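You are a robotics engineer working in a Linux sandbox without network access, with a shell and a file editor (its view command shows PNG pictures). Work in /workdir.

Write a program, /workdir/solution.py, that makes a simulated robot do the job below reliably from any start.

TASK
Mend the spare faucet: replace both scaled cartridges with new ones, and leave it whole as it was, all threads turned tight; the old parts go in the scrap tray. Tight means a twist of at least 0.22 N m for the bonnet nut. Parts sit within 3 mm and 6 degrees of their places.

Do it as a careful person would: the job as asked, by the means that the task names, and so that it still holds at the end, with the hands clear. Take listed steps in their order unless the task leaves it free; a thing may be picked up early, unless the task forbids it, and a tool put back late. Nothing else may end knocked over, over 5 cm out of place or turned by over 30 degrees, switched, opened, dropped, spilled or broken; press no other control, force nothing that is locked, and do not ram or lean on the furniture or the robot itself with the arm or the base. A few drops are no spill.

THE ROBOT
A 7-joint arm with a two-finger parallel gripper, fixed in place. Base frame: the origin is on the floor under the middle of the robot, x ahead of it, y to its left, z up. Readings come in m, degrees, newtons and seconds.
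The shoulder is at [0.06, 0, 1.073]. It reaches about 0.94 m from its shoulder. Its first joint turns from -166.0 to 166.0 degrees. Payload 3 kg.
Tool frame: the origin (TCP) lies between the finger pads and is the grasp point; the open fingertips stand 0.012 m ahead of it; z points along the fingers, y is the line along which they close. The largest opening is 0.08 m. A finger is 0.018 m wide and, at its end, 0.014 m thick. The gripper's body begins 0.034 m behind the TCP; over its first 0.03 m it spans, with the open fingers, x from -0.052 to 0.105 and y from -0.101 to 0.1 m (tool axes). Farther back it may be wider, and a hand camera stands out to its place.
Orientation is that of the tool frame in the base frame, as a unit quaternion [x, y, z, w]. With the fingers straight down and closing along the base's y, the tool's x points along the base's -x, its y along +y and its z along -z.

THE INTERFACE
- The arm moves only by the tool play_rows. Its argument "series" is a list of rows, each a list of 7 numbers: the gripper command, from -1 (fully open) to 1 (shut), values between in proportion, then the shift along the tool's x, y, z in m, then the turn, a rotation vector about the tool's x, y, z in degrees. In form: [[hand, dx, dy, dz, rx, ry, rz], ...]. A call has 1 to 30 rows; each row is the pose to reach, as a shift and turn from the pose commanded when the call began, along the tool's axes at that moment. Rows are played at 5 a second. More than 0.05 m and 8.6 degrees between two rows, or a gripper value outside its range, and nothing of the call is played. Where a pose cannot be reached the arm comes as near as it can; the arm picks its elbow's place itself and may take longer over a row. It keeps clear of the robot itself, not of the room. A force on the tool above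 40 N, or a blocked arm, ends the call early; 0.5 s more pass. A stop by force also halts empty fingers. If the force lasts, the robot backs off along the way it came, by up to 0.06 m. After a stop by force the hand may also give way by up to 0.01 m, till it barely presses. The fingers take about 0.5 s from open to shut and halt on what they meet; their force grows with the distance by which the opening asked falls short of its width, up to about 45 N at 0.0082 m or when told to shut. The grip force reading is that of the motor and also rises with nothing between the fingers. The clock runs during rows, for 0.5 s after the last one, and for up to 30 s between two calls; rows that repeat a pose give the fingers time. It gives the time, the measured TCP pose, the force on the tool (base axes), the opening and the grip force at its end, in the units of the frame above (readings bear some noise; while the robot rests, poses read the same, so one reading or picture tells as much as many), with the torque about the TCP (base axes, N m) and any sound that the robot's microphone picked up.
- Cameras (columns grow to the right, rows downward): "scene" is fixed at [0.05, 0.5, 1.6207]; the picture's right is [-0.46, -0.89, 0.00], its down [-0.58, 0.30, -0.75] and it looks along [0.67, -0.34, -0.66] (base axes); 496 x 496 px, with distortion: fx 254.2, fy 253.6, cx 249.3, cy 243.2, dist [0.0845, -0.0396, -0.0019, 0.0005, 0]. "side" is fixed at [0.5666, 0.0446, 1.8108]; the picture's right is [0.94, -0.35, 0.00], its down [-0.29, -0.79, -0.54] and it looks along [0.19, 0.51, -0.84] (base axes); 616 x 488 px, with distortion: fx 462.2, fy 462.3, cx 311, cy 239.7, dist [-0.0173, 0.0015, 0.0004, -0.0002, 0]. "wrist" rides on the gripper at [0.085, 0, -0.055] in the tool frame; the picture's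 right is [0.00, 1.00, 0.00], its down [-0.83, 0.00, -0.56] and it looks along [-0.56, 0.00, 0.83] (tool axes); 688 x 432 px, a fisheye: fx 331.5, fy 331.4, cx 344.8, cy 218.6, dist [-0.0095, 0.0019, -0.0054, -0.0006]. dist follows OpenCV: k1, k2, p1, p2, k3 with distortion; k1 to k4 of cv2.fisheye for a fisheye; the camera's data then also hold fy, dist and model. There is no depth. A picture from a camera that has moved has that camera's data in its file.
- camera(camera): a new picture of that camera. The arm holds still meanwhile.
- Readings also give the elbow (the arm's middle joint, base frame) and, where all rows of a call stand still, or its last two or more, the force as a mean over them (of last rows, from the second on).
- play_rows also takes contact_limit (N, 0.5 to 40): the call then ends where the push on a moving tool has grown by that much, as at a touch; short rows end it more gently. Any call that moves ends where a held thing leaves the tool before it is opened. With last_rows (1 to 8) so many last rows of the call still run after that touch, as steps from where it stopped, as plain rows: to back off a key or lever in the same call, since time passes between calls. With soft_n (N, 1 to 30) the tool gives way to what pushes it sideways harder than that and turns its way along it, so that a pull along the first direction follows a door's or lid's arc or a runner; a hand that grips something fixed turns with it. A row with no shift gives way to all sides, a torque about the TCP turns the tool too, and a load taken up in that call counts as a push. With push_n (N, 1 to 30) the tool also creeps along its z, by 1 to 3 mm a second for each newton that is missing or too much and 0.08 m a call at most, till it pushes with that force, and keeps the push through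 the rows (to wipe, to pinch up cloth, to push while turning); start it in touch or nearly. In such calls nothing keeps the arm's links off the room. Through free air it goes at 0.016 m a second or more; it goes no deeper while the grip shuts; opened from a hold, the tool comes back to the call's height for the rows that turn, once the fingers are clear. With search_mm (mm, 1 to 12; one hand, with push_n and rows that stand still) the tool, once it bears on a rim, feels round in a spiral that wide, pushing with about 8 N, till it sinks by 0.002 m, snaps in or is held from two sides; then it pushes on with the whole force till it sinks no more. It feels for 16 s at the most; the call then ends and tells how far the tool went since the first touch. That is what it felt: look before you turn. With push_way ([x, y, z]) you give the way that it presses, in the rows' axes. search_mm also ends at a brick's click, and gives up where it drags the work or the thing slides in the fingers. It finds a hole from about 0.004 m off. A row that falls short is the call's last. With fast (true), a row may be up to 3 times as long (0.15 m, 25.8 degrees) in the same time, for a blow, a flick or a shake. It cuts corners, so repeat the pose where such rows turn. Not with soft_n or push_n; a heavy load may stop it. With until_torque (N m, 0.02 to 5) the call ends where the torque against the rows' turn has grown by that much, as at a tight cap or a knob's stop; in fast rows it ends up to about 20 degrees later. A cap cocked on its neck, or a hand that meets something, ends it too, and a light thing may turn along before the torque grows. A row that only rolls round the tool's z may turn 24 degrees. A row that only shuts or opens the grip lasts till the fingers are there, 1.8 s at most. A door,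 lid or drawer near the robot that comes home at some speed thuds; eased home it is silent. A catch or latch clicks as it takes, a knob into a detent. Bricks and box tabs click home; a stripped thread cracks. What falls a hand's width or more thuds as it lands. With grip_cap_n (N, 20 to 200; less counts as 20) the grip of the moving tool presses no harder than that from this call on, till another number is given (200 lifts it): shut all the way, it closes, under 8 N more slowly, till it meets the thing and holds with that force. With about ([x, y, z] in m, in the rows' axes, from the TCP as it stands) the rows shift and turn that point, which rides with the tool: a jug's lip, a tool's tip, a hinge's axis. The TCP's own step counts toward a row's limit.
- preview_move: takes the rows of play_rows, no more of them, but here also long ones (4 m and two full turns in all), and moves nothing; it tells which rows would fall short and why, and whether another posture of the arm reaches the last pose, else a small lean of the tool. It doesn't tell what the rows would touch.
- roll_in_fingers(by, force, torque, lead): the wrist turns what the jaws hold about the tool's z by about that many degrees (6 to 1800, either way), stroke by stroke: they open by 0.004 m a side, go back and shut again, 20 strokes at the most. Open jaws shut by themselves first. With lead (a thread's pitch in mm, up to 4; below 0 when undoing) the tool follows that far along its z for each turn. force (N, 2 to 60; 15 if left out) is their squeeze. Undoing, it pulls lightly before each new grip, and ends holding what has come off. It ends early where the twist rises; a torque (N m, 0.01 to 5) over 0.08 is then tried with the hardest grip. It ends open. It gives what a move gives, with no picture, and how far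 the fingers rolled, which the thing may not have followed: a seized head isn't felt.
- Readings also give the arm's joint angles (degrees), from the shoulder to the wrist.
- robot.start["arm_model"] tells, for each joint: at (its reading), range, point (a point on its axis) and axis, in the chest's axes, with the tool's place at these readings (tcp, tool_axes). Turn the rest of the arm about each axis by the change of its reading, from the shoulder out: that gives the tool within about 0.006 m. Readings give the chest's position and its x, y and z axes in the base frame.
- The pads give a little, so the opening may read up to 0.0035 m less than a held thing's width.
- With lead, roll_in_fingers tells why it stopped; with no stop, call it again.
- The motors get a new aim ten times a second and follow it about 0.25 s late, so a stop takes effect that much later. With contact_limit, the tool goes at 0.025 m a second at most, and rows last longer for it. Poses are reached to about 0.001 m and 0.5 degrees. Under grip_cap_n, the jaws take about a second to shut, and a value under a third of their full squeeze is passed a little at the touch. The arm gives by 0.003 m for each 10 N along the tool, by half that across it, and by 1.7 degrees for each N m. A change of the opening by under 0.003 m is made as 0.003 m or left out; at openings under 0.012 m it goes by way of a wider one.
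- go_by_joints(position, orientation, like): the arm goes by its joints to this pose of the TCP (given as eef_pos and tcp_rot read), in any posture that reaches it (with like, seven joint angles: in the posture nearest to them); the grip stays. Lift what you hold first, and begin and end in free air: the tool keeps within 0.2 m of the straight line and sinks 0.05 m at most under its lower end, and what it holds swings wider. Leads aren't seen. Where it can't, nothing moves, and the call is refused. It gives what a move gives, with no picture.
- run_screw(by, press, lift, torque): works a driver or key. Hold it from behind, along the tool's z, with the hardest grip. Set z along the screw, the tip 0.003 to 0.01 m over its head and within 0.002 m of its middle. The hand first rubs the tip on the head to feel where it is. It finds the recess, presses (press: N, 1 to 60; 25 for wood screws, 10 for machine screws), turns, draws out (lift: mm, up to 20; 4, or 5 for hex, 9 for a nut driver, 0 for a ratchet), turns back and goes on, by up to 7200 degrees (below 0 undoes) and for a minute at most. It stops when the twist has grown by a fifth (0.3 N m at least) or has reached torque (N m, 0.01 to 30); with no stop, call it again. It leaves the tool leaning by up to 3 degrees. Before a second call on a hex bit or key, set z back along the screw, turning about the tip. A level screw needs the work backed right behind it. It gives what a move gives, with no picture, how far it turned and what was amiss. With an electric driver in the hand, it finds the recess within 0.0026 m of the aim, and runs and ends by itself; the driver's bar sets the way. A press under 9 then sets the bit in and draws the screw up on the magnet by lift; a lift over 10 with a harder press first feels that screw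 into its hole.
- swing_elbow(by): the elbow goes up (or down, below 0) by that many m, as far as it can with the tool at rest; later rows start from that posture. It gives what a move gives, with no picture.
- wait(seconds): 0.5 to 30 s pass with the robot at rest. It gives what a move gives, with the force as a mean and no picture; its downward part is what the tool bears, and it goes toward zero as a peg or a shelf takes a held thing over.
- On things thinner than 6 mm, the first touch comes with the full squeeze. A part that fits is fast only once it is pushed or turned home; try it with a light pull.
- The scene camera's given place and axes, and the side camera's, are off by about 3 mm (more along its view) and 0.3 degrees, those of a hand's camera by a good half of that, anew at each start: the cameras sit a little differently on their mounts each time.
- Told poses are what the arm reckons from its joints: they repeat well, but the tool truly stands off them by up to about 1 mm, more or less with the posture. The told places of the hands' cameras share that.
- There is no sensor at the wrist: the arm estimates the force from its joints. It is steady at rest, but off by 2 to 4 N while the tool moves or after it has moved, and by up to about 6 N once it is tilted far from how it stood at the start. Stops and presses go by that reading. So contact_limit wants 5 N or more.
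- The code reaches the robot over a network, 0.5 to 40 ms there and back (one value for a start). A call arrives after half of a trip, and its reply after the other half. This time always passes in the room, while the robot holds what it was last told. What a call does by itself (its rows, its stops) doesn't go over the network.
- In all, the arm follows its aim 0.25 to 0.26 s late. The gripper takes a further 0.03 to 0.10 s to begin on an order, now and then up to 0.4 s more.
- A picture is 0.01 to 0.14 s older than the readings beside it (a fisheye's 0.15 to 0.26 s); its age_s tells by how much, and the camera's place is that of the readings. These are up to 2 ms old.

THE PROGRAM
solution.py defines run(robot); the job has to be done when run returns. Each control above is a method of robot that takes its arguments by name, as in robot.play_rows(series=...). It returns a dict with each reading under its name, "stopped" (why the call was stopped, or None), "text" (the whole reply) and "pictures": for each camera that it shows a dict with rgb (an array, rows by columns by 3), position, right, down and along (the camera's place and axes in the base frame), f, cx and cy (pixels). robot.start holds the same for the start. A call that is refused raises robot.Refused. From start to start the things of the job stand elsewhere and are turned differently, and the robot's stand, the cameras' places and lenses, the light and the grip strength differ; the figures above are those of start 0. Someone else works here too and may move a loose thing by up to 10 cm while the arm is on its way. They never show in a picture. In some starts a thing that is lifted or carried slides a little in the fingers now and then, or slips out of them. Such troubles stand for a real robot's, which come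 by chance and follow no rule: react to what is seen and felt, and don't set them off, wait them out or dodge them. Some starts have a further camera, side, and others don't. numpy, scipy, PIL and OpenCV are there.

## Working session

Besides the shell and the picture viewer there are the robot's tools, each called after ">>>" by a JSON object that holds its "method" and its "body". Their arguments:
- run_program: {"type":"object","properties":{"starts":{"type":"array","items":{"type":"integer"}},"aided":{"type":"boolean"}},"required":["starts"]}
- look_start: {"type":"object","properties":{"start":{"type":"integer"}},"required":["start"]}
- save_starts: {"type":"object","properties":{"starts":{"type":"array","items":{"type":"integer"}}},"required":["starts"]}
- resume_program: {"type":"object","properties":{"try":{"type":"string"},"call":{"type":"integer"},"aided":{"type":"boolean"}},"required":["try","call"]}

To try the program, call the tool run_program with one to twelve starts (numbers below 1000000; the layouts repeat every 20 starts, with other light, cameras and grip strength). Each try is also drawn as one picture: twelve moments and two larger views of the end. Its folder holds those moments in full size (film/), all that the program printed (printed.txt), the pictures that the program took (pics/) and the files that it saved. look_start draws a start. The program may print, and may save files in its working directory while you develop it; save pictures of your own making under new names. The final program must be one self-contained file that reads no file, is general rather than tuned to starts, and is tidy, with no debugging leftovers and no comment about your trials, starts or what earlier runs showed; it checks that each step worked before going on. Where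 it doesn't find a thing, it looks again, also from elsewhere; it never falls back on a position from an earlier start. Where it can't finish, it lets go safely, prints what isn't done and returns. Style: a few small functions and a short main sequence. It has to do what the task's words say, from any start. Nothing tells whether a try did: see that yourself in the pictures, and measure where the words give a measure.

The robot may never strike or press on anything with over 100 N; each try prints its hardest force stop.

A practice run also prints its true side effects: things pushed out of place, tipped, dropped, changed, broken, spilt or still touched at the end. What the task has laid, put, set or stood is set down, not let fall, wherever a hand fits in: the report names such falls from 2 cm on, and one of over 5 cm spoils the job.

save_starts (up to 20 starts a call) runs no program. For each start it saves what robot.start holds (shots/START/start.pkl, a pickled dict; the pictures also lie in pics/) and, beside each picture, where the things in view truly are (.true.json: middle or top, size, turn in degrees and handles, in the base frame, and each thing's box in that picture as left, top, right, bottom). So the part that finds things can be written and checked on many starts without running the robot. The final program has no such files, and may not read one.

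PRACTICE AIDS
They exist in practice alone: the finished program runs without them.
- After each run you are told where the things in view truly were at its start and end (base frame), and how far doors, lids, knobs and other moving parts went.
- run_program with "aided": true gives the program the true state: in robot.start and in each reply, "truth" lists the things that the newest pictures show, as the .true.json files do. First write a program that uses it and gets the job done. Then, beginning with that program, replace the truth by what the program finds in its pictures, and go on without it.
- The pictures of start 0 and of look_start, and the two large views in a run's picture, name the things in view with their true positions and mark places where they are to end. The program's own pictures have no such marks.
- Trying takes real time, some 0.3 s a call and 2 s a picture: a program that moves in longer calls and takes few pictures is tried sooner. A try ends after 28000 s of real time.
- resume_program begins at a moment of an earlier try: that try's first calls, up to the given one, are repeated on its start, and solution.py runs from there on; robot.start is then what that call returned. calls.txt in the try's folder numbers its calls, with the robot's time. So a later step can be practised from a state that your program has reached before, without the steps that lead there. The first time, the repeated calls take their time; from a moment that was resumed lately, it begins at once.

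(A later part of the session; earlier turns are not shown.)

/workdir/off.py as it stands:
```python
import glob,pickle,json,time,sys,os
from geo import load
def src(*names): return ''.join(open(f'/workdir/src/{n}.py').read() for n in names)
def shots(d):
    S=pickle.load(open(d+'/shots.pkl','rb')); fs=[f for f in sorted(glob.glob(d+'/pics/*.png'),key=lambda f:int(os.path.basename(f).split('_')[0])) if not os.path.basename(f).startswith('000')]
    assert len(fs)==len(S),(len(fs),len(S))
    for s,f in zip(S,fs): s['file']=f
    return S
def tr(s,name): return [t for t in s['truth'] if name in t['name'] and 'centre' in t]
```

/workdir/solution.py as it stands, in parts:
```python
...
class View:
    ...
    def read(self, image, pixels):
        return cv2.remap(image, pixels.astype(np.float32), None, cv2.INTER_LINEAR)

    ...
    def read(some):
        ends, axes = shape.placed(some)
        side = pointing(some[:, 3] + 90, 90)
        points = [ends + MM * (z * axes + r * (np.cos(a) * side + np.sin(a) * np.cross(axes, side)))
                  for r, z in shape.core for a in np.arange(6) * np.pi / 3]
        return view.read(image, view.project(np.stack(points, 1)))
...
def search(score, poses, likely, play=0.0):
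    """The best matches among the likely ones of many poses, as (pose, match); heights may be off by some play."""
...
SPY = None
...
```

```bash
cd /workdir; cat src/b_vision.py src/c_arm.py src/d_stereo.py
```

```text
# ------------------------------------------------------------------- seeing

class View:
    """A picture with its lens, corrected by the camera's mounting error."""

    def __init__(self, picture, mount=np.zeros(6)):
        self.picture = picture
        self.rgb = np.asarray(picture["rgb"], np.uint8)
        self.fisheye = picture.get("model") == "fisheye"
        self.dist = np.array(picture.get("dist", np.zeros(5)), float)
        self.focal = np.array([picture["f"], picture.get("fy", picture["f"])])
        self.centre = np.array([picture["cx"], picture["cy"]])
        self.remount(mount)

    def remount(self, mount):
        axes = np.array([self.picture[k] for k in ("right", "down", "along")], float)
        self.eye = self.picture["position"] + mount[:3] @ axes
        self.axes = Rotation.from_rotvec(mount[3:]).as_matrix() @ axes

    def project(self, points):
        q = (points - self.eye.astype(points.dtype)) @ self.axes.T.astype(points.dtype)
        x, y, z, k = q[..., 0], q[..., 1], q[..., 2], self.dist.tolist()
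        r = np.hypot(x, y) + 1e-9
        t = np.minimum(np.arctan2(r, z), 1.5 if self.fisheye else 1.0)
        t = t if self.fisheye else np.tan(t)
        t2 = t * t
        bend = k[0] + t2 * (k[1] + t2 * (k[2] + t2 * k[3] if self.fisheye else k[4]))
        s = t * (1 + t2 * bend) / r
        return np.stack([x * s, y * s], -1) * self.focal.astype(s.dtype) + self.centre.astype(s.dtype)

    def rays(self, pixels):
        lens = np.array([[self.focal[0], 0, self.centre[0]], [0, self.focal[1], self.centre[1]], [0, 0, 1]])
        undo = cv2.fisheye.undistortPoints if self.fisheye else cv2.undistortPoints
        flat = undo(np.array(pixels, float).reshape(-1, 1, 2), lens, self.dist)[:, 0]
        return np.c_[flat, np.ones(len(flat))] @ self.axes

    def read(self, image, pixels):
        return cv2.remap(image, pixels.astype(np.float32), None, cv2.INTER_LINEAR)

    def grey(self):
        return self.rgb.mean(2, np.float32)

    @cached_property
    def smooth(self):
        return cv2.GaussianBlur(self.rgb, (0, 0), 0.8)

    @cached_property
    def chroma(self):
        image = cv2.GaussianBlur(np.float32(self.rgb), (0, 0), 0.8)
        return np.log((image[..., ::2] + 2) / (image[..., 1:2] + 2))

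    @cached_property
    def sharp(self):
        """Edges as doubled directions, about 1 long on any clear edge."""
        image = cv2.GaussianBlur(np.sqrt(np.float32(self.rgb) / 255 + 0.02), (0, 0), 0.9)
        gx, gy = cv2.Sobel(image, -1, 1, 0) / 8, cv2.Sobel(image, -1, 0, 1) / 8
        xx, yy, xy = (gx * gx).sum(2), (gy * gy).sum(2), (gx * gy).sum(2)
        scale = 2 * cv2.GaussianBlur(xx + yy, (0, 0), 3) + 0.012 ** 2
        return np.dstack([xx - yy, 2 * xy]) / scale[..., None]

    @cached_property
    def soft(self):
        return 2 * cv2.GaussianBlur(self.sharp, (0, 0), 2.0)


def has_tint(chroma, tint):
    return np.hypot(*np.moveaxis((chroma - tint[:2]) / tint[2:], -1, 0)) < 1


def outline(shape, view, poses):
    """Pixels, directions and visibility of a shape's edge points at many poses."""
    r, z, angle, face, kind = shape.edges
    ends, axes = (v[:, None].astype(np.float32) for v in shape.placed(poses))
    to_eye = view.eye.astype(np.float32) - ends
    near = square_to(to_eye, axes)
    side, away, above = np.cross(axes, near), (to_eye * near).sum(-1), (to_eye * axes).sum(-1)
    angle = np.where(kind == 2, angle * np.arccos(r / np.maximum(away, r)), angle)
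    cos, sin = np.cos(angle)[..., None], np.sin(angle)[..., None]
    points = ends + z[:, None] * axes + r[:, None] * (cos * near + sin * side)
    along = np.where((kind == 2)[:, None], axes, cos * side - sin * near)
    pixels = view.project(points)
    seen = (face * (above - z) > 0) | ((kind != 1) & (away * cos[..., 0] > 0.99 * r))
    return pixels, unit(view.project(points + 0.0005 * along) - pixels), seen


def agreement(view, pixels, way, soft=False):
    """About 1 where the picture has an edge that runs the given way, else 0 or less."""
    edge = view.read(view.soft if soft else view.sharp, pixels)
    return edge[..., 0] * (way[..., 1] ** 2 - way[..., 0] ** 2) - 2 * edge[..., 1] * way[..., 0] * way[..., 1]


def better_half(scores):
    """The mean over the better half of the views: the others may have the thing hidden."""
    return np.sort(scores, 0)[len(scores) // 2:].mean(0)


def edge_match(shape, views, poses, soft=False):
    """How well the pictures' edges follow the shape at each pose: about 0 for none, 1 for all."""
    def score(view, some):
        pixels, way, seen = outline(shape, view, some)
        return (agreement(view, pixels, way, soft) * seen).sum(1) / seen.sum(1)
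    return better_half([in_batches(partial(score, view), poses) for view in views])


def read_core(shape, view, image, poses):
    """What an image shows at points inside the shape, at each pose."""
    def read(some):
        ends, axes = shape.placed(some)
        side = pointing(some[:, 3] + 90, 90)
        points = [ends + MM * (z * axes + r * (np.cos(a) * side + np.sin(a) * np.cross(axes, side)))
                  for r, z in shape.core for a in np.arange(6) * np.pi / 3]
        return view.read(image, view.project(np.stack(points, 1)))
    return in_batches(read, poses)


def tint_match(shape, views, poses):
    """The share of the shape that shows its colour, at each pose."""
    return better_half([has_tint(read_core(shape, view, view.chroma, poses), shape.tint).mean(1) for view in views])


def novelty(shape, views, earlier, poses):
    """The share of the shape that looks different from earlier pictures, at each pose."""
    def shades(view):
        return np.log(np.float32(read_core(shape, view, view.smooth, poses)) + 25)
    changes = (shades(now) - shades(then) for now, then in zip(views, earlier))
    return better_half([(np.abs(change).max(2) > 0.13).mean(1) for change in changes])


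def blobs(view, tint):
    """Rays through the patches of one colour."""
    mask = has_tint(view.chroma, tint) & (view.rgb.max(2) > 35)
    _, _, stats, middles = cv2.connectedComponentsWithStats(mask.astype(np.uint8))
    middles = middles[1:][stats[1:, cv2.CC_STAT_AREA] > 12]
    return view.rays(middles) if len(middles) else []


def upright(places):
    return np.concatenate([places, 0 * places[..., :2]], -1)


def find_knobs(views):
    """The feet of the cold and the hot knob: a blue and a red cap, level and rightly spaced."""
    pairs = []
    for view in views:
        for blue in blobs(view, BLUE):
            for red in blobs(view, RED):
                rays = np.array([blue / -blue[2], red / -red[2]])
                feet = view.eye + rays * KNOB_SPACING / np.linalg.norm(rays[0] - rays[1]) - KNOB.length * UP
                if max(blue[2], red[2]) < 0 and slack(upright(feet)).min() > -0.1 and feet[:, 2].min() > 0.7:
                    pairs.append(feet)
    if not pairs:
        return None, 0
    shifts = grid(span(0.009, 0.003), span(0.009, 0.003), [0.0])
    scores = np.zeros((len(views), 2, len(pairs)))
    for v, view in enumerate(views):
        for k, knob in enumerate(KNOBS):
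            poses = upright((np.array(pairs)[:, k, None] + shifts).reshape(-1, 3))
            match = tint_match(knob, [view], poses) * edge_match(knob, [view], poses, soft=True)
            scores[v, k] = match.reshape(len(pairs), -1).max(1)
    total = scores.sum(0).min(0)
    return pairs[total.argmax()], total.max()


def climb(score, start, steps, rounds=40):
    """The nearby maximum of a score that takes many points at once."""
    moves = grid(*[[0, -step, step] if step else [0] for step in steps])
    best = np.array(start, float)
    for scale in (1, 0.5, 0.25, 0.125):
        for _ in range(rounds):
            scores = score(best + moves * scale)
            best = best + moves[scores.argmax()] * scale
            if scores.argmax() == 0:
                break
    return best, scores.max()


def fit(shape, views, pose, reach):
    """The pose near a given one, and at its height, at which a shape matches best; and how well."""
    lying, score = pose[4] == 90, partial(edge_match, shape, views)
    poses = pose + grid(span(reach, 0.001), span(reach, 0.001), [0], span(24 * lying, 8), [0])
    return climb(score, poses[score(poses).argmax()], [0.0005, 0.0005, 0, 2 * lying, 0])


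def likeliest(poses, likely, least, most):
    """At most so many of the poses that are likely enough, and at least one."""
    return poses[np.argsort(-likely)[:np.clip((likely > least).sum(), 1, most)]]


def search(score, poses, likely, play=0.0):
    """The best matches among the likely ones of many poses, as (pose, match); heights may be off by some play."""
    poses, likely, found = poses[likely > 0.4], likely[likely > 0.4], []
    scores = score(poses, soft=True) * likely if len(poses) else []
    while len(poses) and len(found) < 5:
        best = poses[scores.argmax()]
        found.append(climb(score, best, [0.002, 0.002, play, 6 * (best[4] == 90), 0], 3))
        apart = np.linalg.norm((poses - best) / [0.02, 0.02, 0.02, 60, 60], axis=1) > 1
        poses, scores = poses[apart], scores[apart]
    return found


def calibrate(views, feet, rise=None):
    """The wrist camera's mounting error and both knobs' feet, from how the knobs look in many views."""
    sights = []
    for view in views:
        for k, foot in enumerate(feet):
            seen, match = fit(KNOBS[k], [view], upright(foot), 0.012)
            if match > 0.3 and tint_match(KNOBS[k], [view], seen[None])[0] > 0.6:
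                sights.append((view, k, view.project(seen[:3] + 0.031 * UP)))
    if len(sights) < 8:
        raise Trouble("the knobs do not show in enough pictures")

    def errors(x):
        for view in views:
            view.remount(x[:6])
        caps = np.c_[x[6:10].reshape(2, 2), [x[10] + 0.031] * 2]
        known = 0 if rise is None else (x[10] - rise) / 0.0001
        return np.r_[np.concatenate([view.project(caps[k]) - pixel for view, k, pixel in sights]) / 0.5,
                     x[:3] / 0.003, x[3:6] / 0.003, known]
    x = least_squares(errors, np.r_[np.zeros(6), feet[:, :2].ravel(), feet[0, 2]], loss="soft_l1", x_scale=0.001).x
    errors(x)
    return x[:6], np.c_[x[6:10].reshape(2, 2), [x[10]] * 2]


# ------------------------------------------------------------------ the arm

SHOULDER = np.array([0.06, 0.0, 1.073])
UPPER_ARM, FOREARM = 0.3266, 0.3928
FINGERTIP = 0.012
GIVE = 0.0004       # of the arm, for each newton
RISE = np.array([0.0, 0.0, 1.0, 0.0, 0.0])


def hand_axes(yaw, lean=0.0):
    """The tool's axes as columns. A positive lean raises the camera's side."""
    x, z = -pointing(yaw, lean + 90), -pointing(yaw, lean)
    return np.stack([x, np.cross(z, x), z], -1)


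def bearing(at):
    return np.degrees(np.arctan2(at[..., 1], at[..., 0] - SHOULDER[0]))


def wrist(pose):
    """The wrist's place and the forearm's direction from it, with the elbow up."""
    fingers = hand_axes(pose[..., 3], pose[..., 4])[..., 2]
    joint = flange = pose[..., :3] - 0.207 * fingers
    for _ in range(3):
        far = np.linalg.norm(SHOULDER - joint, axis=-1, keepdims=True)
        back = (SHOULDER - joint) / far
        rise = 0.21 + np.arccos(np.clip((far ** 2 + FOREARM ** 2 - UPPER_ARM ** 2) / (2 * FOREARM * far), -1, 1))
        back = np.cos(rise) * back + np.sin(rise) * square_to(UP, back)
        joint = flange + 0.088 * square_to(back, fingers)
    return joint, back


def slack(pose):
    """How much farther the arm could stretch at this pose."""
    return UPPER_ARM + FOREARM - 0.004 - np.linalg.norm(wrist(pose)[0] - SHOULDER, axis=-1)


def supple(pose):
    """Whether the wrist's joints allow this pose."""
    forearm = (hand_axes(pose[..., 3], pose[..., 4]) * wrist(pose)[1][..., None]).sum(-2)
    twist = (np.degrees(np.arctan2(forearm[..., 1], forearm[..., 0])) + 135) % 360 - 135
    return (np.abs(twist - 45) < 143) & (np.abs(pose[..., 3] - bearing(pose) - twist) < 85) & (forearm[..., 2] > -0.94)


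def reachable(pose):
    return (slack(pose) > 0) & supple(pose)


def within_reach(pose):
    """The pose (x, y, z, yaw, lean), drawn in toward the shoulder as far as the arm needs."""
    pose = np.array(pose, float)
    while slack(pose) < 0:
        pose[:3] += 0.001 * square_to(SHOULDER - pose[:3], UP)
    return pose


class Arm:
    """Moves of the hand to poses (x, y, z, yaw, lean), reckoned from its measured pose."""

    def __init__(self, robot):
        self.robot = robot
        self.opening = 0.08
        self.mount = np.zeros(6)
        self.note(robot.start)

    def note(self, reply):
        self.reply = reply
        self.at = np.array(reply["eef_pos"], float)
        self.axes = Rotation.from_quat(reply["tcp_rot"]).as_matrix()
        self.width = reply["grip_width"]
        self.lean = np.degrees(np.arctan2(self.axes[2, 0], -self.axes[2, 2]))
        lowest = bearing(self.at) - reply["joint angles"][6] - 180
        self.yaw = lowest + (np.degrees(np.arctan2(-self.axes[0, 1], self.axes[1, 1])) - lowest) % 360
        self.pose = np.r_[self.at, self.yaw, self.lean]

    def play(self, rows, **options):
        """Play rows of an opening, a shift and a turn; tells whether the call was stopped."""
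        series = [[float(np.clip(1 - row[0] / 0.04, -1, 1)), *map(float, row[1:])] for row in rows]
        self.opening = rows[-1][0]
        self.note(self.robot.play_rows(series=series, **options))
        if "left the tool" in self.reply["text"]:
            raise Trouble("the part slipped out of the fingers")
        return bool(self.reply["stopped"])

    def row(self, pose):
        turn = Rotation.from_matrix(self.axes.T @ hand_axes(*pose[3:]))
        return np.r_[self.opening, (pose[:3] - self.at) @ self.axes, turn.as_rotvec(degrees=True)]

    def go(self, *path, step=0.03, **options):
        """Follow straight lines through poses; tells whether a touch ended the move."""
        poses = []
        for start, end in zip((self.pose, *path), path):
            count = max(np.linalg.norm((end - start)[:3]) / step, np.linalg.norm((end - start)[3:]) / 7.5)
            if count > 0.02 or end is path[-1]:
                poses += [*map(within_reach, np.linspace(start, end, int(count) + 2)[1:])]
                poses += [poses[-1]] * (1 if end is path[-1] else 2)
        return any(self.play([*map(self.row, poses[i:i + 22])], **options) for i in range(0, len(poses), 22))

    def move(self, *path, **options):
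        """A move through free air, which has to arrive."""
        for rest in (path, path[-1:]):
            if self.go(*rest, **options):
                break
            if np.linalg.norm(self.at - within_reach(path[-1])[:3]) < 0.004:
                return
        raise Trouble("the hand was held up on its way")

    def settle(self, pose):
        """Go to a pose close by, exactly."""
        for _ in range(2):
            if (np.abs(self.pose - within_reach(pose)) > [0.0004, 0.0004, 0.003, 2, 0.8]).any():
                self.go(pose, contact_limit=12)

    def press(self, depth, force):
        """Go straight down by a depth, or until the hand bears with a force."""
        depths = np.linspace(0, depth + force * GIVE, 26)[1:]
        self.play([self.row(self.pose - depth * RISE) for depth in depths], contact_limit=force)

    def feel_in(self):
        """Feel round in a small spiral under a light push, until what is held sinks."""
        self.play([[self.opening, 0, 0, 0, 0, 0, 0]] * 2, push_n=7, search_mm=3)

    def grip(self, opening):
        self.play([[opening, 0, 0, 0, 0, 0, 0]])

    def roll(self, angle, sink=0.0, step=22, **options):
        """Turn about the fingers' axis, clockwise from above, going down meanwhile."""
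        return self.play([[self.opening, 0, 0, share * sink, 0, 0, share * angle] for share in shares(angle, step)], **options)

    def regrip(self, angle, sink=0.0):
        """Let go, turn about the fingers' axis, and shut again."""
        turn = [[self.width + 0.009, 0, 0, share * sink, 0, 0, share * angle] for share in (0, *shares(angle, 22), 1)]
        self.play([*turn, [0, *turn[-1][1:]]])

    def look(self, camera="wrist"):
        picture = self.robot.camera(camera=camera)["pictures"][camera]
        return View(picture, self.mount) if camera == "wrist" else View(picture)


def shares(angle, step):
    return [*np.linspace(0, 1, int(abs(angle) / step) + 2)[1:], 1]


def past_the_hand(view, points):
    """Whether the wrist camera sees these points, clear of the open fingers and the picture's border."""
    x, y, z = np.moveaxis((points - view.eye) @ view.axes.T, -1, 0)
    between = (np.abs(x) < 0.2 * z) & (y < 0.5 * z) | (np.abs(x) > 1.1 * z) & (y < 0.45 * z)
    return ((y < 0.25 * z) | between) & (y > -0.72 * z) & (np.hypot(x, y) < 1.55 * z)


def texture_from_above(view, slopes):
    """The picture's fine texture as a camera looking straight down would see it, and where it is valid."""
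    points = view.eye + np.dstack([slopes, -np.ones(slopes.shape[:2])])
    grey = np.log(view.read(view.grey(), view.project(points)) + 8)
    fine = cv2.GaussianBlur(grey, (0, 0), 0.8) - cv2.GaussianBlur(grey, (0, 0), 2.5)
    valid = cv2.erode(past_the_hand(view, points).astype(np.float32), np.ones((7, 7)))
    return np.dstack([valid * fine / np.sqrt(cv2.GaussianBlur(fine ** 2, (0, 0), 2.5) + 0.008 ** 2), valid])


def surface_points(views, focal=160):
    """Points on the things in view, by stereo between pictures taken side by side at one height."""
    us, vs = np.arange(-0.4, 1.8, 1 / focal), span(1.6, 1 / focal)
    slopes = grid(us, vs).reshape(len(us), len(vs), 2)
    textures = [texture_from_above(view, slopes) for view in views]
    clouds = []
    for view, texture in zip(views, textures):
        others = np.argsort([np.linalg.norm(other.eye - view.eye) for other in views])[1:5]
        best, depth = np.zeros((2, len(us), len(vs)), np.float32)
        for nearness in np.arange(0.7, 9, 0.05):
            total = 0
            for k in others:
                shift = (views[k].eye - view.eye) * nearness * focal
                total = total + cv2.warpAffine(textures[k], np.array([[1, 0, shift[1]], [0, 1, shift[0]]]), best.shape[::-1])
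            alike = cv2.GaussianBlur(texture[..., 0] * total[..., 0] / np.maximum(total[..., 1], 1.9), (0, 0), 2.5)
            depth[alike > best] = 1 / nearness
            best = np.maximum(best, alike)
        sure = (best > 0.4) & (np.abs(texture[..., 0]) > 0.4)
        clouds.append(view.eye + np.c_[slopes[sure], -np.ones(sure.sum())] * depth[sure][:, None])
    points = np.vstack(clouds)
    votes = sum(cKDTree(cloud).query(points, distance_upper_bound=0.004)[0] < 1 for cloud in clouds)
    return points[votes >= 3]
```

```bash
cd /workdir; cat src/e_chart.py src/g_survey.py src/dbg.py src/x_drop.py; cat mock.py; cat t49.py
```

```text
# ------------------------------------------------- the counter, seen from above

CELL = 0.0025
XS, YS = np.arange(0, 1.15, CELL), np.arange(-1.1, 1.1, CELL)
PLACES = grid(XS, YS).reshape(len(XS), len(YS), 2).astype(np.float32)


def cells(points):
    return (np.clip(np.rint(points[..., 0] / CELL), 0, len(XS) - 1).astype(int),
            np.clip(np.rint((points[..., 1] - YS[0]) / CELL), 0, len(YS) - 1).astype(int))


def disc(radius):
    steps = span(radius, CELL)
    return (np.hypot(steps, steps[:, None]) <= radius + CELL / 2).astype(np.uint8)


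def depth_inside(mask):
    return cv2.distanceTransform(mask.astype(np.uint8), cv2.DIST_L2, 5) * CELL


def relief(bars):
    """A height chart of bars with round ends, each given as its two ends, its radius and its top."""
    chart = np.zeros(PLACES.shape[:2], np.float32)
    for start, end, radius, top in sorted(bars, key=lambda bar: bar[3]):
        start, end = [tuple(map(int, cells(p)[::-1])) for p in (start, end)]
        cv2.line(chart, start, end, float(top), int(round(2 * radius / CELL)))
    return chart


def level_view(view, height):
    """The picture laid on the chart at one height, as grey and chroma; nan where it shows nothing."""
    points = np.dstack([PLACES, np.full(PLACES.shape[:2], height, np.float32)])
    layers = view.read(np.dstack([np.log(view.grey() + 2), view.chroma]), view.project(points))
    return np.where(past_the_hand(view, points)[..., None], layers, np.nan)


def clutter_chart(points, floor):
    """The heights of what stands on the counter, without specks and thin streaks."""
    chart = np.zeros(PLACES.shape[:2], np.float32)
    np.maximum.at(chart, cells(points), points[:, 2] - floor)
    chart = cv2.morphologyEx(cv2.medianBlur(chart, 5), cv2.MORPH_OPEN, disc(0.005))
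    for height, least in ((0.14, 100), (0.05, 45)):
        _, labels, stats, _ = cv2.connectedComponentsWithStats((chart > height).astype(np.uint8))
        chart = np.where((stats[:, cv2.CC_STAT_AREA] < least)[labels], np.minimum(chart, height / 2), chart)
    return chart * (chart > 0.006)


class Panel:
    """The instruction board: a thin sheet that leans back over a narrower stand."""
    LENGTH, DEPTH, INSET = 0.315, 0.175, 0.045

    def __init__(self, points, views, beside, floor):
        """Fit a plane to the points, and its near edge to the pictures."""
        corners = np.random.default_rng(0).choice(points, (200, 3))
        normals = unit(np.cross(corners[:, 1] - corners[:, 0], corners[:, 2] - corners[:, 0]))
        flat = (np.abs(points @ normals.T - (corners[:, 0] * normals).sum(1)) < 0.004) & normals.any(1)
        points = points[flat[:, flat.sum(0).argmax()]]
        middle = points.mean(0)
        normal = np.linalg.svd(points - middle, full_matrices=False)[2][2]
        normal, across = normal * np.sign(normal[2]), unit(np.cross(UP, normal))
        across, up = across * np.sign(across @ (middle - beside)), square_to(UP, normal)
        corner = middle + across * np.percentile((points - middle) @ across, 1) - up * (middle[2] - floor) / up[2]

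        def edges(shifts):
            low, high = corner + shifts[:, :2] @ [across, normal], corner + shifts[:, 2:] @ [across, normal] + 0.22 * up
            return np.linspace(low, high, 40, axis=1)

        def score(shifts):
            lines = [view.project(edges(shifts)) for view in views]
            return sum(agreement(view, line, unit(np.gradient(line, axis=1))).mean(1) for view, line in zip(views, lines))
        shifts = np.tile(grid(span(0.016, 0.001), span(0.008, 0.001)), 2)
        edge = edges(climb(score, shifts[score(shifts).argmax()], [0.001] * 4)[0][None])[0]
        self.corner, self.across, self.up = edge[0], across, square_to(edge[-1] - edge[0], across)
        self.normal = square_to(UP, self.up)

    def local(self, points):
        """How far points lie in from the edge, up along the sheet, in front of it and behind its foot."""
        axes = np.array([self.across, self.up, self.normal, square_to(self.up, UP)])
        return np.moveaxis((points - self.corner) @ axes.T, -1, 0)

    def distance(self, points):
        inside, up, front, behind = self.local(points)
        sheet = np.sqrt(np.minimum(inside, 0) ** 2 + np.maximum(up - self.LENGTH, 0) ** 2 + front ** 2)
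        return np.minimum(sheet, np.maximum.reduce([self.INSET - inside, front, behind - self.DEPTH, up - self.LENGTH]))

    def sidestep(self, points):
        """The shift away from the edge after which each set of points can rise straight up."""
        inside, up, front, behind = self.local(points)
        under = (front < 0.012) & (up < self.LENGTH + 0.012) & (behind < self.DEPTH + 0.012)
        return -np.where(under, inside + 0.012, 0).clip(0).max(-1)[..., None] * self.across


def bare_chart(views, floor, sample):
    """Where several pictures show the same plain surface as most of the sample cells."""
    votes = 0
    for view in views:
        layers = level_view(view, floor)
        known = sample & np.isfinite(layers[..., 0])
        if known.sum() > 500:
            grey, red, blue = np.moveaxis(layers - np.median(layers[known], 0), -1, 0)
            slope = np.hypot(*np.gradient(cv2.GaussianBlur(grey, (3, 3), 0)))
            votes = votes + ((np.hypot(red, blue) < 0.11) & (np.abs(grey + 0.1) < 0.5) & (slope < 0.035))
    return votes >= 3


def tray_chart(views, floor):
    """The cells of the largest orange patch."""
    seen = sum(has_tint(level_view(view, floor + 0.012)[..., 1:], ORANGE).astype(int) for view in views)
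    mask = cv2.morphologyEx((seen >= len(views) / 2).astype(np.uint8), cv2.MORPH_OPEN, disc(0.008))
    _, labels, stats, _ = cv2.connectedComponentsWithStats(mask)
    areas = np.r_[0, stats[1:, cv2.CC_STAT_AREA]] * CELL ** 2
    if areas.max() < 0.004:
        raise Trouble("the scrap tray is not to be seen")
    return cv2.morphologyEx((labels == areas.argmax()).astype(np.uint8), cv2.MORPH_CLOSE, disc(0.02)) > 0


# --------------------------------------------------------------- the survey

# Along the faucet, behind it and above its knobs (m), and the yaw from square to it.
HIGH = 8
HIGH_VANTAGES = np.array([(a, -0.13 + 0.06 * (i % 2), 0.24, 0) for i, a in enumerate(np.linspace(-0.22, 0.13, HIGH))])
LOW_VANTAGES = np.array([(0.02, -0.02, 0.1, 0), (-0.1, -0.02, 0.1, 90), (-0.03, -0.02, 0.1, 180), (-0.03, -0.03, 0.1, 135)])


def first_sight(arm):
    """Roughly where the knobs are; looks from other places until they show."""
    views = [View(picture) for picture in arm.robot.start["pictures"].values()]
    for turn in (35, 10, 60, -20, -50, None):
        feet, match = find_knobs(views)
        if match > 0.4:
            return feet
        if turn is not None:
            arm.move(np.r_[SHOULDER - 0.45 * hand_axes(turn)[:, 0] + 0.17 * UP, turn, 0])
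            views = [arm.look(), arm.look("scene")]
    raise Trouble("the faucet is nowhere to be seen")


def stations_for(feet, vantages):
    along = unit(feet[1] - feet[0])
    back = np.cross(along, UP)
    yaw = np.degrees(np.arctan2(back[1], back[0]))
    return [within_reach(np.r_[feet.mean(0) + a * along + b * back + (KNOB_HEIGHT + height) * UP, yaw + turn, 0])
            for a, b, height, turn in vantages]


def look_from(arm, stations, move):
    """A picture from each station, reached by a given way of moving."""
    arm.grip(0.08)
    views = []
    for station in stations:
        move(station)
        views.append(arm.look())
    return views


def feel_top(arm, place, force=0):
    """Set the shut fingers on a place and press; gives the height at which they bear."""
    arm.grip(0)
    hover = np.r_[place + (FINGERTIP + 0.012) * UP, arm.yaw, 0]
    arm.settle(hover)
    touched = arm.go(hover - 0.032 * RISE, contact_limit=6)
    if touched and force:
        arm.press(0.012, force)
    height = arm.at[2] - FINGERTIP
    arm.move(hover + 0.005 * RISE)
    if not touched:
        raise Trouble("the fingers felt nothing where a part should be")
    return height


def survey(arm, feet, shift):
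    """Calibrate the wrist camera on the knobs and chart the counter."""
    high = stations_for(feet, HIGH_VANTAGES + shift)
    views = look_from(arm, high, arm.move)
    feet, match = find_knobs(views[3:6])
    if match < 0.4:
        raise Trouble("the knobs are not to be seen from close by")
    low = stations_for(feet, LOW_VANTAGES)
    views += look_from(arm, low, arm.move)
    _, feet = calibrate(views, feet)
    top = feet[0] + KNOB_HEIGHT * UP
    arm.move(np.r_[top + 0.04 * UP, arm.yaw, 0])
    arm.mount, feet = calibrate(views, feet, feel_top(arm, top) - KNOB_HEIGHT)
    say('mount', arm.mount * 1000, feet, match, terr(KNOBS[0], feet[0]), terr(KNOBS[1], feet[1]))
    bench = Bench(feet, np.array(high + low), views)
    globals()['KEEP'] = dict(mount=arm.mount, feet=feet, stations=bench.stations, clutter=bench.clutter.astype(np.float16), bare=bench.bare, tray=bench.tray, new=[p.foot for p in bench.parts[8:]], panel=bench.panel.__dict__)  # DBG
    return bench


def get_bearings(arm):
    """Survey the bench, from other places if something does not show."""
    feet = first_sight(arm)
    for shift in ((0, 0, 0, 0), (0, -0.04, 0.03, 0), (-0.03, 0.05, 0.02, 0)):
        try:
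            return survey(arm, feet, shift)
        except Trouble as trouble:
            print(f"Looking again: {trouble}.")
            arm.move(np.r_[arm.at[:2], feet[0, 2] + 0.2, arm.yaw, 0])
    raise Trouble("the things of the job were not all found")


# ---- development harness
import pickle, time as _time, traceback
class Spy:
    def __init__(s, robot):
        s._r = robot; s.start = robot.start; s.Refused = robot.Refused; s.shots = []; s.tag = ''; s.truth = robot.start.get('truth', []); s.n = 0; s.last = robot.start
    def camera(s, camera):
        r = s._r.camera(camera=camera); s.n += 1; s.truth = r.get('truth', [])
        s.shots.append(dict(camera=camera, tag=s.tag, call=s.n, truth=s.truth, at=s.last['eef_pos'], rot=s.last['tcp_rot'], width=s.last['grip_width'], time=s.last['time']))
        return r
    def play_rows(s, **kw):
        r = s._r.play_rows(**kw); s.n += 1; s.last = r
        skip = ('stops so far','time','eef_pos','tcp_rot','wrist_force','moment','grip_width','gripper_force','joint','elbow','chest','mean force')
        extra = ' | '.join(l for l in r['text'].split('\n') if not l.startswith(skip))
        extra = extra.replace("; the commanded pose now lies on the row's line, as far along as the tool got", '').replace('the force on the tool changed by as much as was asked', 'TOUCH')
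        ax = Rotation.from_quat(r['tcp_rot']).as_matrix()
        s.log.write(f"{s.n} [{r['time']:.1f}] {s.tag} n={len(kw['series'])} { {k: v for k, v in kw.items() if k != 'series'} or ''} p={r['eef_pos']} yaw={np.degrees(np.arctan2(-ax[0,1], ax[1,1])):.1f} lean={np.degrees(np.arctan2(ax[2,0], -ax[2,2])):.1f} F={r['wrist_force']} Mz={r['moment'][2]} w={r['grip_width']} gf={r['gripper_force']} q4={r['joint angles'][3]} q7={r['joint angles'][6]} {extra}\n")
        return r
    def __getattr__(s, k):
        return getattr(s._r, k)
SPY = None
def say(*a):
    line = f"#{SPY.n} [{SPY.last['time']:.0f}] " + ' '.join(str(np.round(np.array(x, float), 4).tolist()) if isinstance(x, (np.ndarray, float, np.floating)) else str(x) for x in a)
    SPY.log.write('   ' + line + '\n'); SPY.log.flush()
def true(name):
    return [t for t in SPY.truth if name in t['name'] and 'centre' in t]
def terr(shape, foot):
    key = {'new cartridge': 'brass', 'valve body': 'XX'}.get(shape.name, shape.name)
    if 'and sleeve' in key: key = key[:-11]; foot = foot + 0.045 * UP
    ts = true(key)
    if not ts: return ''
    h = .034 if 'knob' in key else shape.length
    t = min(ts, key=lambda t: np.linalg.norm(np.array(t['centre']) - foot))
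    return f"ERR {np.round((foot + h / 2 * UP - t['centre']) * 1000, 1).tolist()} tilt {t.get('tilt')}"
_run = run
def run(robot):
    global SPY
    SPY = Spy(robot); SPY.log = open('log.txt', 'w'); t0 = _time.process_time()
    try: _run(SPY)
    except Exception: print(traceback.format_exc()[-420:]); SPY.log.write(traceback.format_exc())
    SPY.log.close(); pickle.dump(globals().get('KEEP'), open('keep.pkl', 'wb')); pickle.dump(SPY.shots, open('shots.pkl', 'wb')); print('cpu', round(_time.process_time() - t0))


# ---- practice only: let each part fall once, on one side
class Dropper(Spy):
    def __init__(s, robot):
        Spy.__init__(s, robot)
        s.rng = np.random.default_rng(int(np.asarray(robot.start['pictures']['scene']['rgb']).sum()))
        pick = lambda *a: a[s.rng.integers(len(a))]
        s.pending = DROPS(pick)
    def play_rows(s, **kw):
        rows = kw['series']; tag = next((t for t in s.pending if re.search(t, s.tag)), None)
        if tag and len(kw) == 1 and len(rows) >= 7 and rows[0][0] == 1 and np.linalg.norm(rows[-1][1:3]) > 0.04 and s.last['grip_width'] > 0.004:
            s.pending.remove(tag); k = int(s.rng.integers(2, len(rows) - 1)); g = max(1 - (s.last['grip_width'] + 0.012) / 0.04, -1)
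            rows = rows[:k] + [[g, *rows[k][1:]]] * 3 + [[1, *rows[k][1:]]] * 3
            r = dict(Spy.play_rows(s, series=rows)); r['text'] += ' left the tool'; say('DROPPED', tag, r['eef_pos']); return r
        return Spy.play_rows(s, **kw)
import re
DROPS = lambda pick: [pick('set .* sleeve', 'offer .* sleeve'), pick('set bonnet', 'offer bonnet'), 'tray', 'offer new']
Spy0, _mend, _shift = Spy, mend, Fitter.shift
def shift_on(self, part, put, valve):
    try: _shift(self, part, put, valve); say('SHIFTED', part.shape.name, put.__name__)
    except Trouble as t:
        say('GAVE UP', part.shape.name, put.__name__)
        if part.shape is NEW or put.__name__ in ('screw_on', 'push_on'): raise
Fitter.shift = shift_on
def mend(fitter, valve):
    _mend(fitter, valve); fitter.arm.look(); raise Trouble('one side is enough')
def run(robot):
    global SPY
    SPY = Dropper(robot); SPY.log = open('log.txt', 'w'); t0 = _time.process_time()
    try: _run(SPY)
    except Exception: print(traceback.format_exc()[-420:]); SPY.log.write(traceback.format_exc())
    SPY.log.close(); pickle.dump(globals().get('KEEP'), open('keep.pkl', 'wb')); pickle.dump(SPY.shots, open('shots.pkl', 'wb')); print('cpu', round(_time.process_time() - t0))
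# offline dry run of the plan on saved benches, with a kinematic robot
import kit
from kit import *
from multiprocessing import Pool
class MArm(Arm):
    def __init__(s,pose): s.opening=s.width=0.08; s.set(pose); s.reply=dict(wrist_force=[0,0,0],moment=[0,0,.7]); s.want=0.008
    def set(s,p): s.pose=np.array(p,float); s.at=s.pose[:3]; s.yaw,s.lean=s.pose[3:]; s.axes=hand_axes(s.yaw,s.lean)
    def go(s,*path,**k): s.set(within_reach(path[-1])); return False
    def grip(s,o): s.opening=o; s.width=o or s.want
    def look(s): return None
    def press(s,*a): pass
    def roll(s,*a,**k): pass
class MFit(Fitter):
    def locate(s,p,v): return True
    def check_hold(s): pass
    def grasp(s,part,yaw=None): s.arm.want=min(part.shape.width*MM,part.shape.length); Fitter.grasp(s,part,yaw)
    def work_loose(s,c): s.grasp(c,s.bench.stroke_for(c.foot)[0])
    def lower(s,spot,force,b=0): s.arm.set(s.hold.over(spot)); return 0
    def unscrew(s,nut): y,a=s.bench.stroke_for(nut.foot); say('stroke',y,a); s.grasp(nut,y); s.arm.set(s.arm.pose+[0,0,0,a,0])
    def screw_on(s,valve): y,a=s.bench.stroke_for(valve.foot); say('stroke',y,a); s.offer(valve,y+a,6,1); s.release(s.seat_on(valve))
    def recover(s,*a): raise RuntimeError(LOG[-1])
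kit.feel_top=lambda arm,top,f=0: top[2]
def job(s):
    cv2.setNumThreads(1); LOG.clear(); b=bench(s if '/' in s else f'v/bench{s}.pkl'); b.shows_tray=lambda *a:True; t=time.time()
    f=MFit(MArm(np.r_[b.valves[0].foot[:2],1.02,170,0]),b)
    try:
        for v in b.valves[::-1]: mend(f,v)
    except (Trouble,RuntimeError) as e: LOG.append(f'FAIL {e}')
    open(f'v/mock{s.split("/")[-2] if "/" in s else s}.txt','w').write('\n'.join(LOG))
    return s,'%.0fs'%(time.time()-t),' | '.join(re.sub(r'\s+',' ',l).replace(' cartridge','').replace('grip ','') for l in LOG if re.search(r'grip new|FAIL|hazard|spot new|\] [01]$',l))
if __name__=='__main__':
    with Pool(2) as P:
        for r in P.imap(job,sys.argv[1:] or [str(i) for i in range(20)]): print(*r,flush=True)
from drops import *
import mock
from mock import MArm,MFit
from multiprocessing import Pool
key=sys.argv[1]; N=int(sys.argv[2])
def job(a):
    cv2.setNumThreads(1); LOG.clear(); b,p,valve,rec=sample(*a,key); t=time.time(); p.astray=True; b.parts.append(p); t0=p.tilt
    c=np.mean([v.foot for v in b.valves],0); al=unit(b.valves[1].foot-b.valves[0].foot); where=np.round([(p.foot-c)@al*1000,(p.foot-c)@np.cross(al,UP)*1000])
    f=MFit(MArm(np.r_[b.valves[0].foot[:2],1.08,120,0]),b)
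    try:
        f.shift(p,f.scrap if p.shape is OLD else lambda v:f.right(v,lambda lean:abs(lean)<2),valve); res='ok'
    except (Trouble,RuntimeError) as e: res=re.sub('TROUBLE|bonnet |cartridge','',str(e))[:70]
    steps=[re.sub(r'(grip|spot) (\w)[a-z ]* \[(.*?)\] (?:room )?(\d).*',lambda m:f"{m[1][0]}{m[2]}{float(m[3].split()[4]):.0f}r{m[4]}",l) for l in LOG if re.match('grip|spot|hazard',l)]
    return a,t0,where,res,' '.join(steps),round(time.time()-t)
if __name__=='__main__':
  jobs=[(i,k) for i in range(20) for k in range(N)] if len(sys.argv)<4 else eval(sys.argv[3])
  with Pool(2) as P:
    R=[]
    for r in P.imap(job,jobs): R.append(r); print(*r,flush=True)
  for t in (0,90,180):
    S=[r for r in R if r[1]==t]
    if S: print('TOTAL',t,len(S),np.mean([r[3]=='ok' for r in S]))
```

```bash
cd /workdir; cat kit.py | head -50; cat drops.py; (time python3 mock.py 0 3 7 11 13 14) 2>&1 | cut -c1-600
```

```text
from off import *
import re
exec(src('a_head','b_vision','c_arm','d_stereo','e_chart','f_bench','g_survey','h_fitter','i_main'))
from zoom import sheet
np.set_printoptions(suppress=True,linewidth=200,precision=3)
class SPY: tag=''
LOG=[]; LOUD=[False]
def say(*a):
    l=' '.join(str(np.round(x,3)) if isinstance(x,(np.ndarray,float,np.floating)) else str(x) for x in a); LOG.append(l)
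    if LOUD[0]: print('   ',l)
terr=lambda *a:''; true=lambda n:[]
def bench(f):
    K=pickle.load(open(f,'rb')); b=Bench.__new__(Bench); feet=K['feet']; b.floor=feet[0,2]-KNOB.seat*MM
    b.parts=[Part(shape, np.r_[foot[:2], b.floor + shape.seat * MM]) for foot, trim in zip(feet, TRIMS) for shape in (BOSS, OLD, NUT, trim)]
    b.valves=[p for p in b.parts if p.shape is BOSS]
    away = depth_inside(relief(b.bars(b.parts)) == 0)
    b.around = (away < 0.3) & (np.linalg.norm(PLACES - SHOULDER[:2], axis=2) < 0.96)
    b.clutter=K['clutter'].astype(np.float32); b.bare=K['bare']; b.tray=K['tray']; b.parts+=[Part(NEW,f) for f in K['new']]
    b.panel=Panel.__new__(Panel); b.panel.__dict__=K['panel']; b.K=K; return b
def views_of(d,pat=None):
    K=pickle.load(open(f'runs/{d}/keep.pkl','rb'))
    return [(s,View(load(s['file']),K['mount'])) for s in shots('runs/'+d) if s['camera']=='wrist' and (pat is None or re.search(pat,s['tag']))]
def draw(b,pts=None):
    h=b.heights(b.parts)-b.floor
    im=cv2.applyColorMap(np.uint8(np.clip(h/0.15,0,1)*255),cv2.COLORMAP_TURBO); im[(h<=0)]=(40,40,40); im[b.bare&(h<=0)]=(110,110,110)
    if b.tray is not None: im[b.tray&(h<0.03)]=(0,140,255)
    p=b.panel
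    for u in np.linspace(0,p.LENGTH,30):
        for a in (0,0.2):
            i,j=cells(p.corner+u*p.up+a*p.across); im[i,j]=255
    if pts is not None:
        i,j=cells(pts); im[i,j]=(255,0,255)
    c=np.mean([v.foot for v in b.valves],0); i,j=cells(c)
    im=np.pad(im,((150,150),(150,150),(0,0)))[i+30:i+260,j:j+300][::-1,::-1]
    return cv2.resize(im,None,fx=2.5,fy=2.5,interpolation=cv2.INTER_NEAREST)
def zoom(v,c,shape=None,pose=None,half=0.03,size=350,txt=''):
    a=unit(c-v.eye); r=unit(np.cross(a,UP)); dn=np.cross(a,r); u=np.linspace(-half,half,size); P=c+u[None,:,None]*r+u[:,None,None]*dn
    im=cv2.remap(np.float32(v.rgb[:,:,::-1]),v.project(P).astype(np.float32),None,cv2.INTER_CUBIC); im=(255*(im.clip(0,255)/255.)**0.7).astype(np.uint8).copy()
    if shape is not None:
        px,_,seen=outline(shape,v,np.array(pose,float)[None]); R=v.rays(px[0][seen[0]]); Q=v.eye+R*(((c-v.eye)@a)/(R@a))[:,None]-c
        for x,y in zip(Q@r,Q@dn): cv2.circle(im,(int((x+half)/2/half*size),int((y+half)/2/half*size)),1,(0,255,0),-1)
    cv2.putText(im,txt,(3,14),0,.5,(0,255,255),1)
    return im
from kit import *
SH={s.name:s for s in (BOSS,OLD,NEW,NUT,*TRIMS)}
def state(i,rec):
    b=bench(f'v/bench{i}.pkl'); b.clutter=np.where(b.clutter<b.floor+0.002,b.floor,b.clutter).astype(np.float32); b.shows_tray=lambda *a:True
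    b.parts=[Part(SH[n],f.copy(),yaw=y) for n,f,y in rec['others']]; b.valves=[p for p in b.parts if p.shape is BOSS]; return b
def sample(i,k,key):
    """a random rest pose of a part that fell on one of its carries"""
    R=pickle.load(open('v/states.pkl','rb')); rng=np.random.default_rng([i,k])
    recs=[r for r in R[i] if key in r['name']]; rec=recs[k%len(recs)]; b=state(i,rec); shape=SH[rec['name']]
    h=b.heights(b.parts)-b.floor; solid=(h>0.008)&~b.tray; wall=b.tray&(depth_inside(b.tray)<0.006)
    room=depth_inside(~solid&~wall); counter=cv2.morphologyEx((b.bare|b.tray|(h>0.004)).astype(np.uint8),cv2.MORPH_CLOSE,disc(0.03))>0
    counter&=PLACES[...,0]>PLACES[b.tray][:,0].min()-0.03
    while True:
        u=rng.random(); tilt=(0 if u<.3 else 180 if u<.45 else 90) if not shape.slender else 90; heading=rng.random()*360
        p=rec['start']+(rec['end']-rec['start'])*rng.random(); p[:2]+=rng.normal(0,0.055,2); p[2]=b.floor
        ax=pointing(heading,tilt); half=max(shape.length/2-shape.radius*.6,0)*(tilt==90)
        pts=p+np.outer(np.linspace(-half,half,5),ax)
        if room[cells(pts)].min()>shape.radius and counter[cells(p)] and b.panel.distance(pts+0.02*UP).min()>0.02 and b.panel.local(p)[0]<0.03: break
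    if b.tray[cells(p)]: p[2]+=0.004
    return b,Part(shape,p,heading,tilt),b.valves[rec['valve']],rec
0 90s new [ 0.648 0.632 0.923 47.066 -20. ] 5 part [0.648 0.632 0.866 0. 0. ] | spot new [ 0.502 0.325 0.859 77.066 -20. ] room 5 tilt 0 | new [ 0.701 0.651 0.923 195.443 55. ] 3 part [0.701 0.651 0.866 0. 0. ] | hazard 0.064 | spot new [ 0.51 0.543 0.859 180.443 55. ] room 5 tilt 0 | hazard 0.098 | new [ 0.51 0.543 0.916 75.443 0. ] 4 part [ 0.51 0.543 0.859 180.443 0. ] | new [ 0.502 0.325 0.916 77.066 0. ] 5 part [ 0.502 0.325 0.859 77.066 0. ]
3 75s new [ 0.624 0.601 0.917 46.819 -10. ] 5 part [0.624 0.601 0.86 0. 0. ] | new [ 0.408 0.665 0.917 77.377 0. ] 5 part [0.408 0.665 0.86 0. 0. ] | hazard 0.012
7 81s new [ 0.502 0.469 0.917 46.698 0. ] 5 part [0.502 0.469 0.86 0. 0. ] | new [ 0.705 0.179 0.917 15.51 0. ] 5 part [0.705 0.179 0.86 0. 0. ]
11 81s hazard 0.034 | new [ 0.694 0.66 0.923 201.151 50. ] 4 part [0.694 0.66 0.866 0. 0. ] | spot new [ 0.51 0.543 0.86 171.151 50. ] room 5 tilt 0 | new [ 0.51 0.543 0.917 66.151 0. ] 4 part [ 0.51 0.543 0.86 171.151 0. ] | hazard 0.041 | new [ 0.53 0.648 0.917 54.046 -5. ] 5 part [0.53 0.648 0.86 0. 0. ]
13 66s new [ 0.572 0.649 0.917 51.73 -10. ] 5 part [0.572 0.649 0.86 0. 0. ] | spot new [ 0.51 0.535 0.86 -23.27 -10. ] room 5 tilt 0 | new [ 0.631 0.695 0.923 -94.406 60. ] 5 part [0.631 0.695 0.866 0. 0. ] | spot new [ 0.502 0.663 0.86 -49.406 60. ] room 3 tilt 0 | new [ 0.502 0.663 0.917 -9.406 0. ] 5 part [ 0.502 0.663 0.86 -49.406 0. ] | new [ 0.51 0.535 0.917 -28.27 0. ] 4 part [ 0.51 0.535 0.86 -23.27 0. ]
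14 63s new [ 0.679 0.653 0.917 211.531 35. ] 5 part [0.679 0.653 0.86 0. 0. ] | spot new [ 0.465 0.363 0.86 181.531 35. ] room 4 tilt 0 | new [ 0.465 0.363 0.917 206.531 0. ] 4 part [ 0.465 0.363 0.86 181.531 0. ] | new [ 0.494 0.672 0.917 42.144 -10. ] 4 part [0.494 0.672 0.86 0. 0. ]

real	3m55.695s
user	5m39.592s
sys	0m28.412s
```

```bash
cd /workdir; cat > final.py <<'E'
# builds the tidy, self-contained solution.py from src
import glob,re,ast
out=[]
for f in sorted(glob.glob('src/[a-i]_*.py')):
    for l in open(f).read().split('\n')[:-1]:
        if '# DBG' in l or re.match(r'\s*say\(',l): continue
        out.append(l)
s='\n'.join(out)+'\n'
assert not re.search(r'\b(say|SPY|terr|true|KEEP|DBG)\b',s), re.findall(r'.*\b(?:say|SPY|terr|true|KEEP|DBG)\b.*',s)
ast.parse(s); open('solution.py','w').write(s); print(len(out),'lines; longest',max(map(len,out)))
E
python3 final.py; python3 -m pyflakes solution.py 2>&1 | head; grep -n "hazard" v/mock0.txt v/mock11.txt | head; awk 'length>125' solution.py | wc -l
```

```text
1530 lines; longest 136
python3.13: No module named pyflakes
v/mock0.txt:12:hazard 0.064
v/mock0.txt:14:hazard 0.098
v/mock11.txt:6:hazard 0.034
v/mock11.txt:16:hazard 0.041
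14
```

```bash
cd /workdir; (time python3 t49.py nut 2 "[(0,0),(0,1),(1,0),(1,1),(2,0),(2,1),(3,0),(3,1),(4,0),(4,1),(5,0),(5,1)]") 2>&1 | cut -c1-300
```

```text
(0, 0) 90 [110. -84.] ok gb5r2 sb5r4 gb-25r4 sb45r4 gb0r4 16
(0, 1) 0 [-119. -114.] ok gb10r2 sb10r3 hazard 0.254 gb0r4 6
(1, 0) 90 [-119.  133.] ok gb35r2 hazard 0.261 sb-31r2 hazard 0.376 gb0r4 9
(1, 1) 0 [-12. 103.] ok gb0r5 2
(2, 0) 90 [  99. -101.] ok gb5r2 hazard 0.033 sb5r3 hazard 0.092 gb45r5 sb-31r2 hazard 0.214 gb0r5 hazard 0.192 21
(2, 1) 180 [ 72. -88.] ok gh0r5 sh0r4 gb55r2 sb-31r3 gb45r5 hazard 0.012 sb-31r4 gb0r4 22
(3, 0) 0 [141. -72.] ok gb0r4 1
(3, 1) 90 [134.  87.] ok gb-15r3 sb-15r5 gb-25r5 sb45r3 gb0r5 hazard 0.149 23
(4, 0) 90 [-163.  151.] ok gb35r3 sb-31r3 gb0r5 12
(4, 1) 90 [-20. 137.] ok gb-15r4 sb45r4 gb0r4 17
(5, 0) 90 [-41. 137.] ok gb-5r3 sb-5r1 hazard 0.197 gb45r4 hazard 0.163 sb-31r4 gb0r4 24
(5, 1) 90 [49. 90.] ok gb5r5 sb5r2 gb25r4 sb-31r4 gb0r5 20
TOTAL 0 3 1.0
TOTAL 90 8 1.0
TOTAL 180 1 1.0

real	1m29.894s
user	2m44.837s
sys	0m6.099s
```

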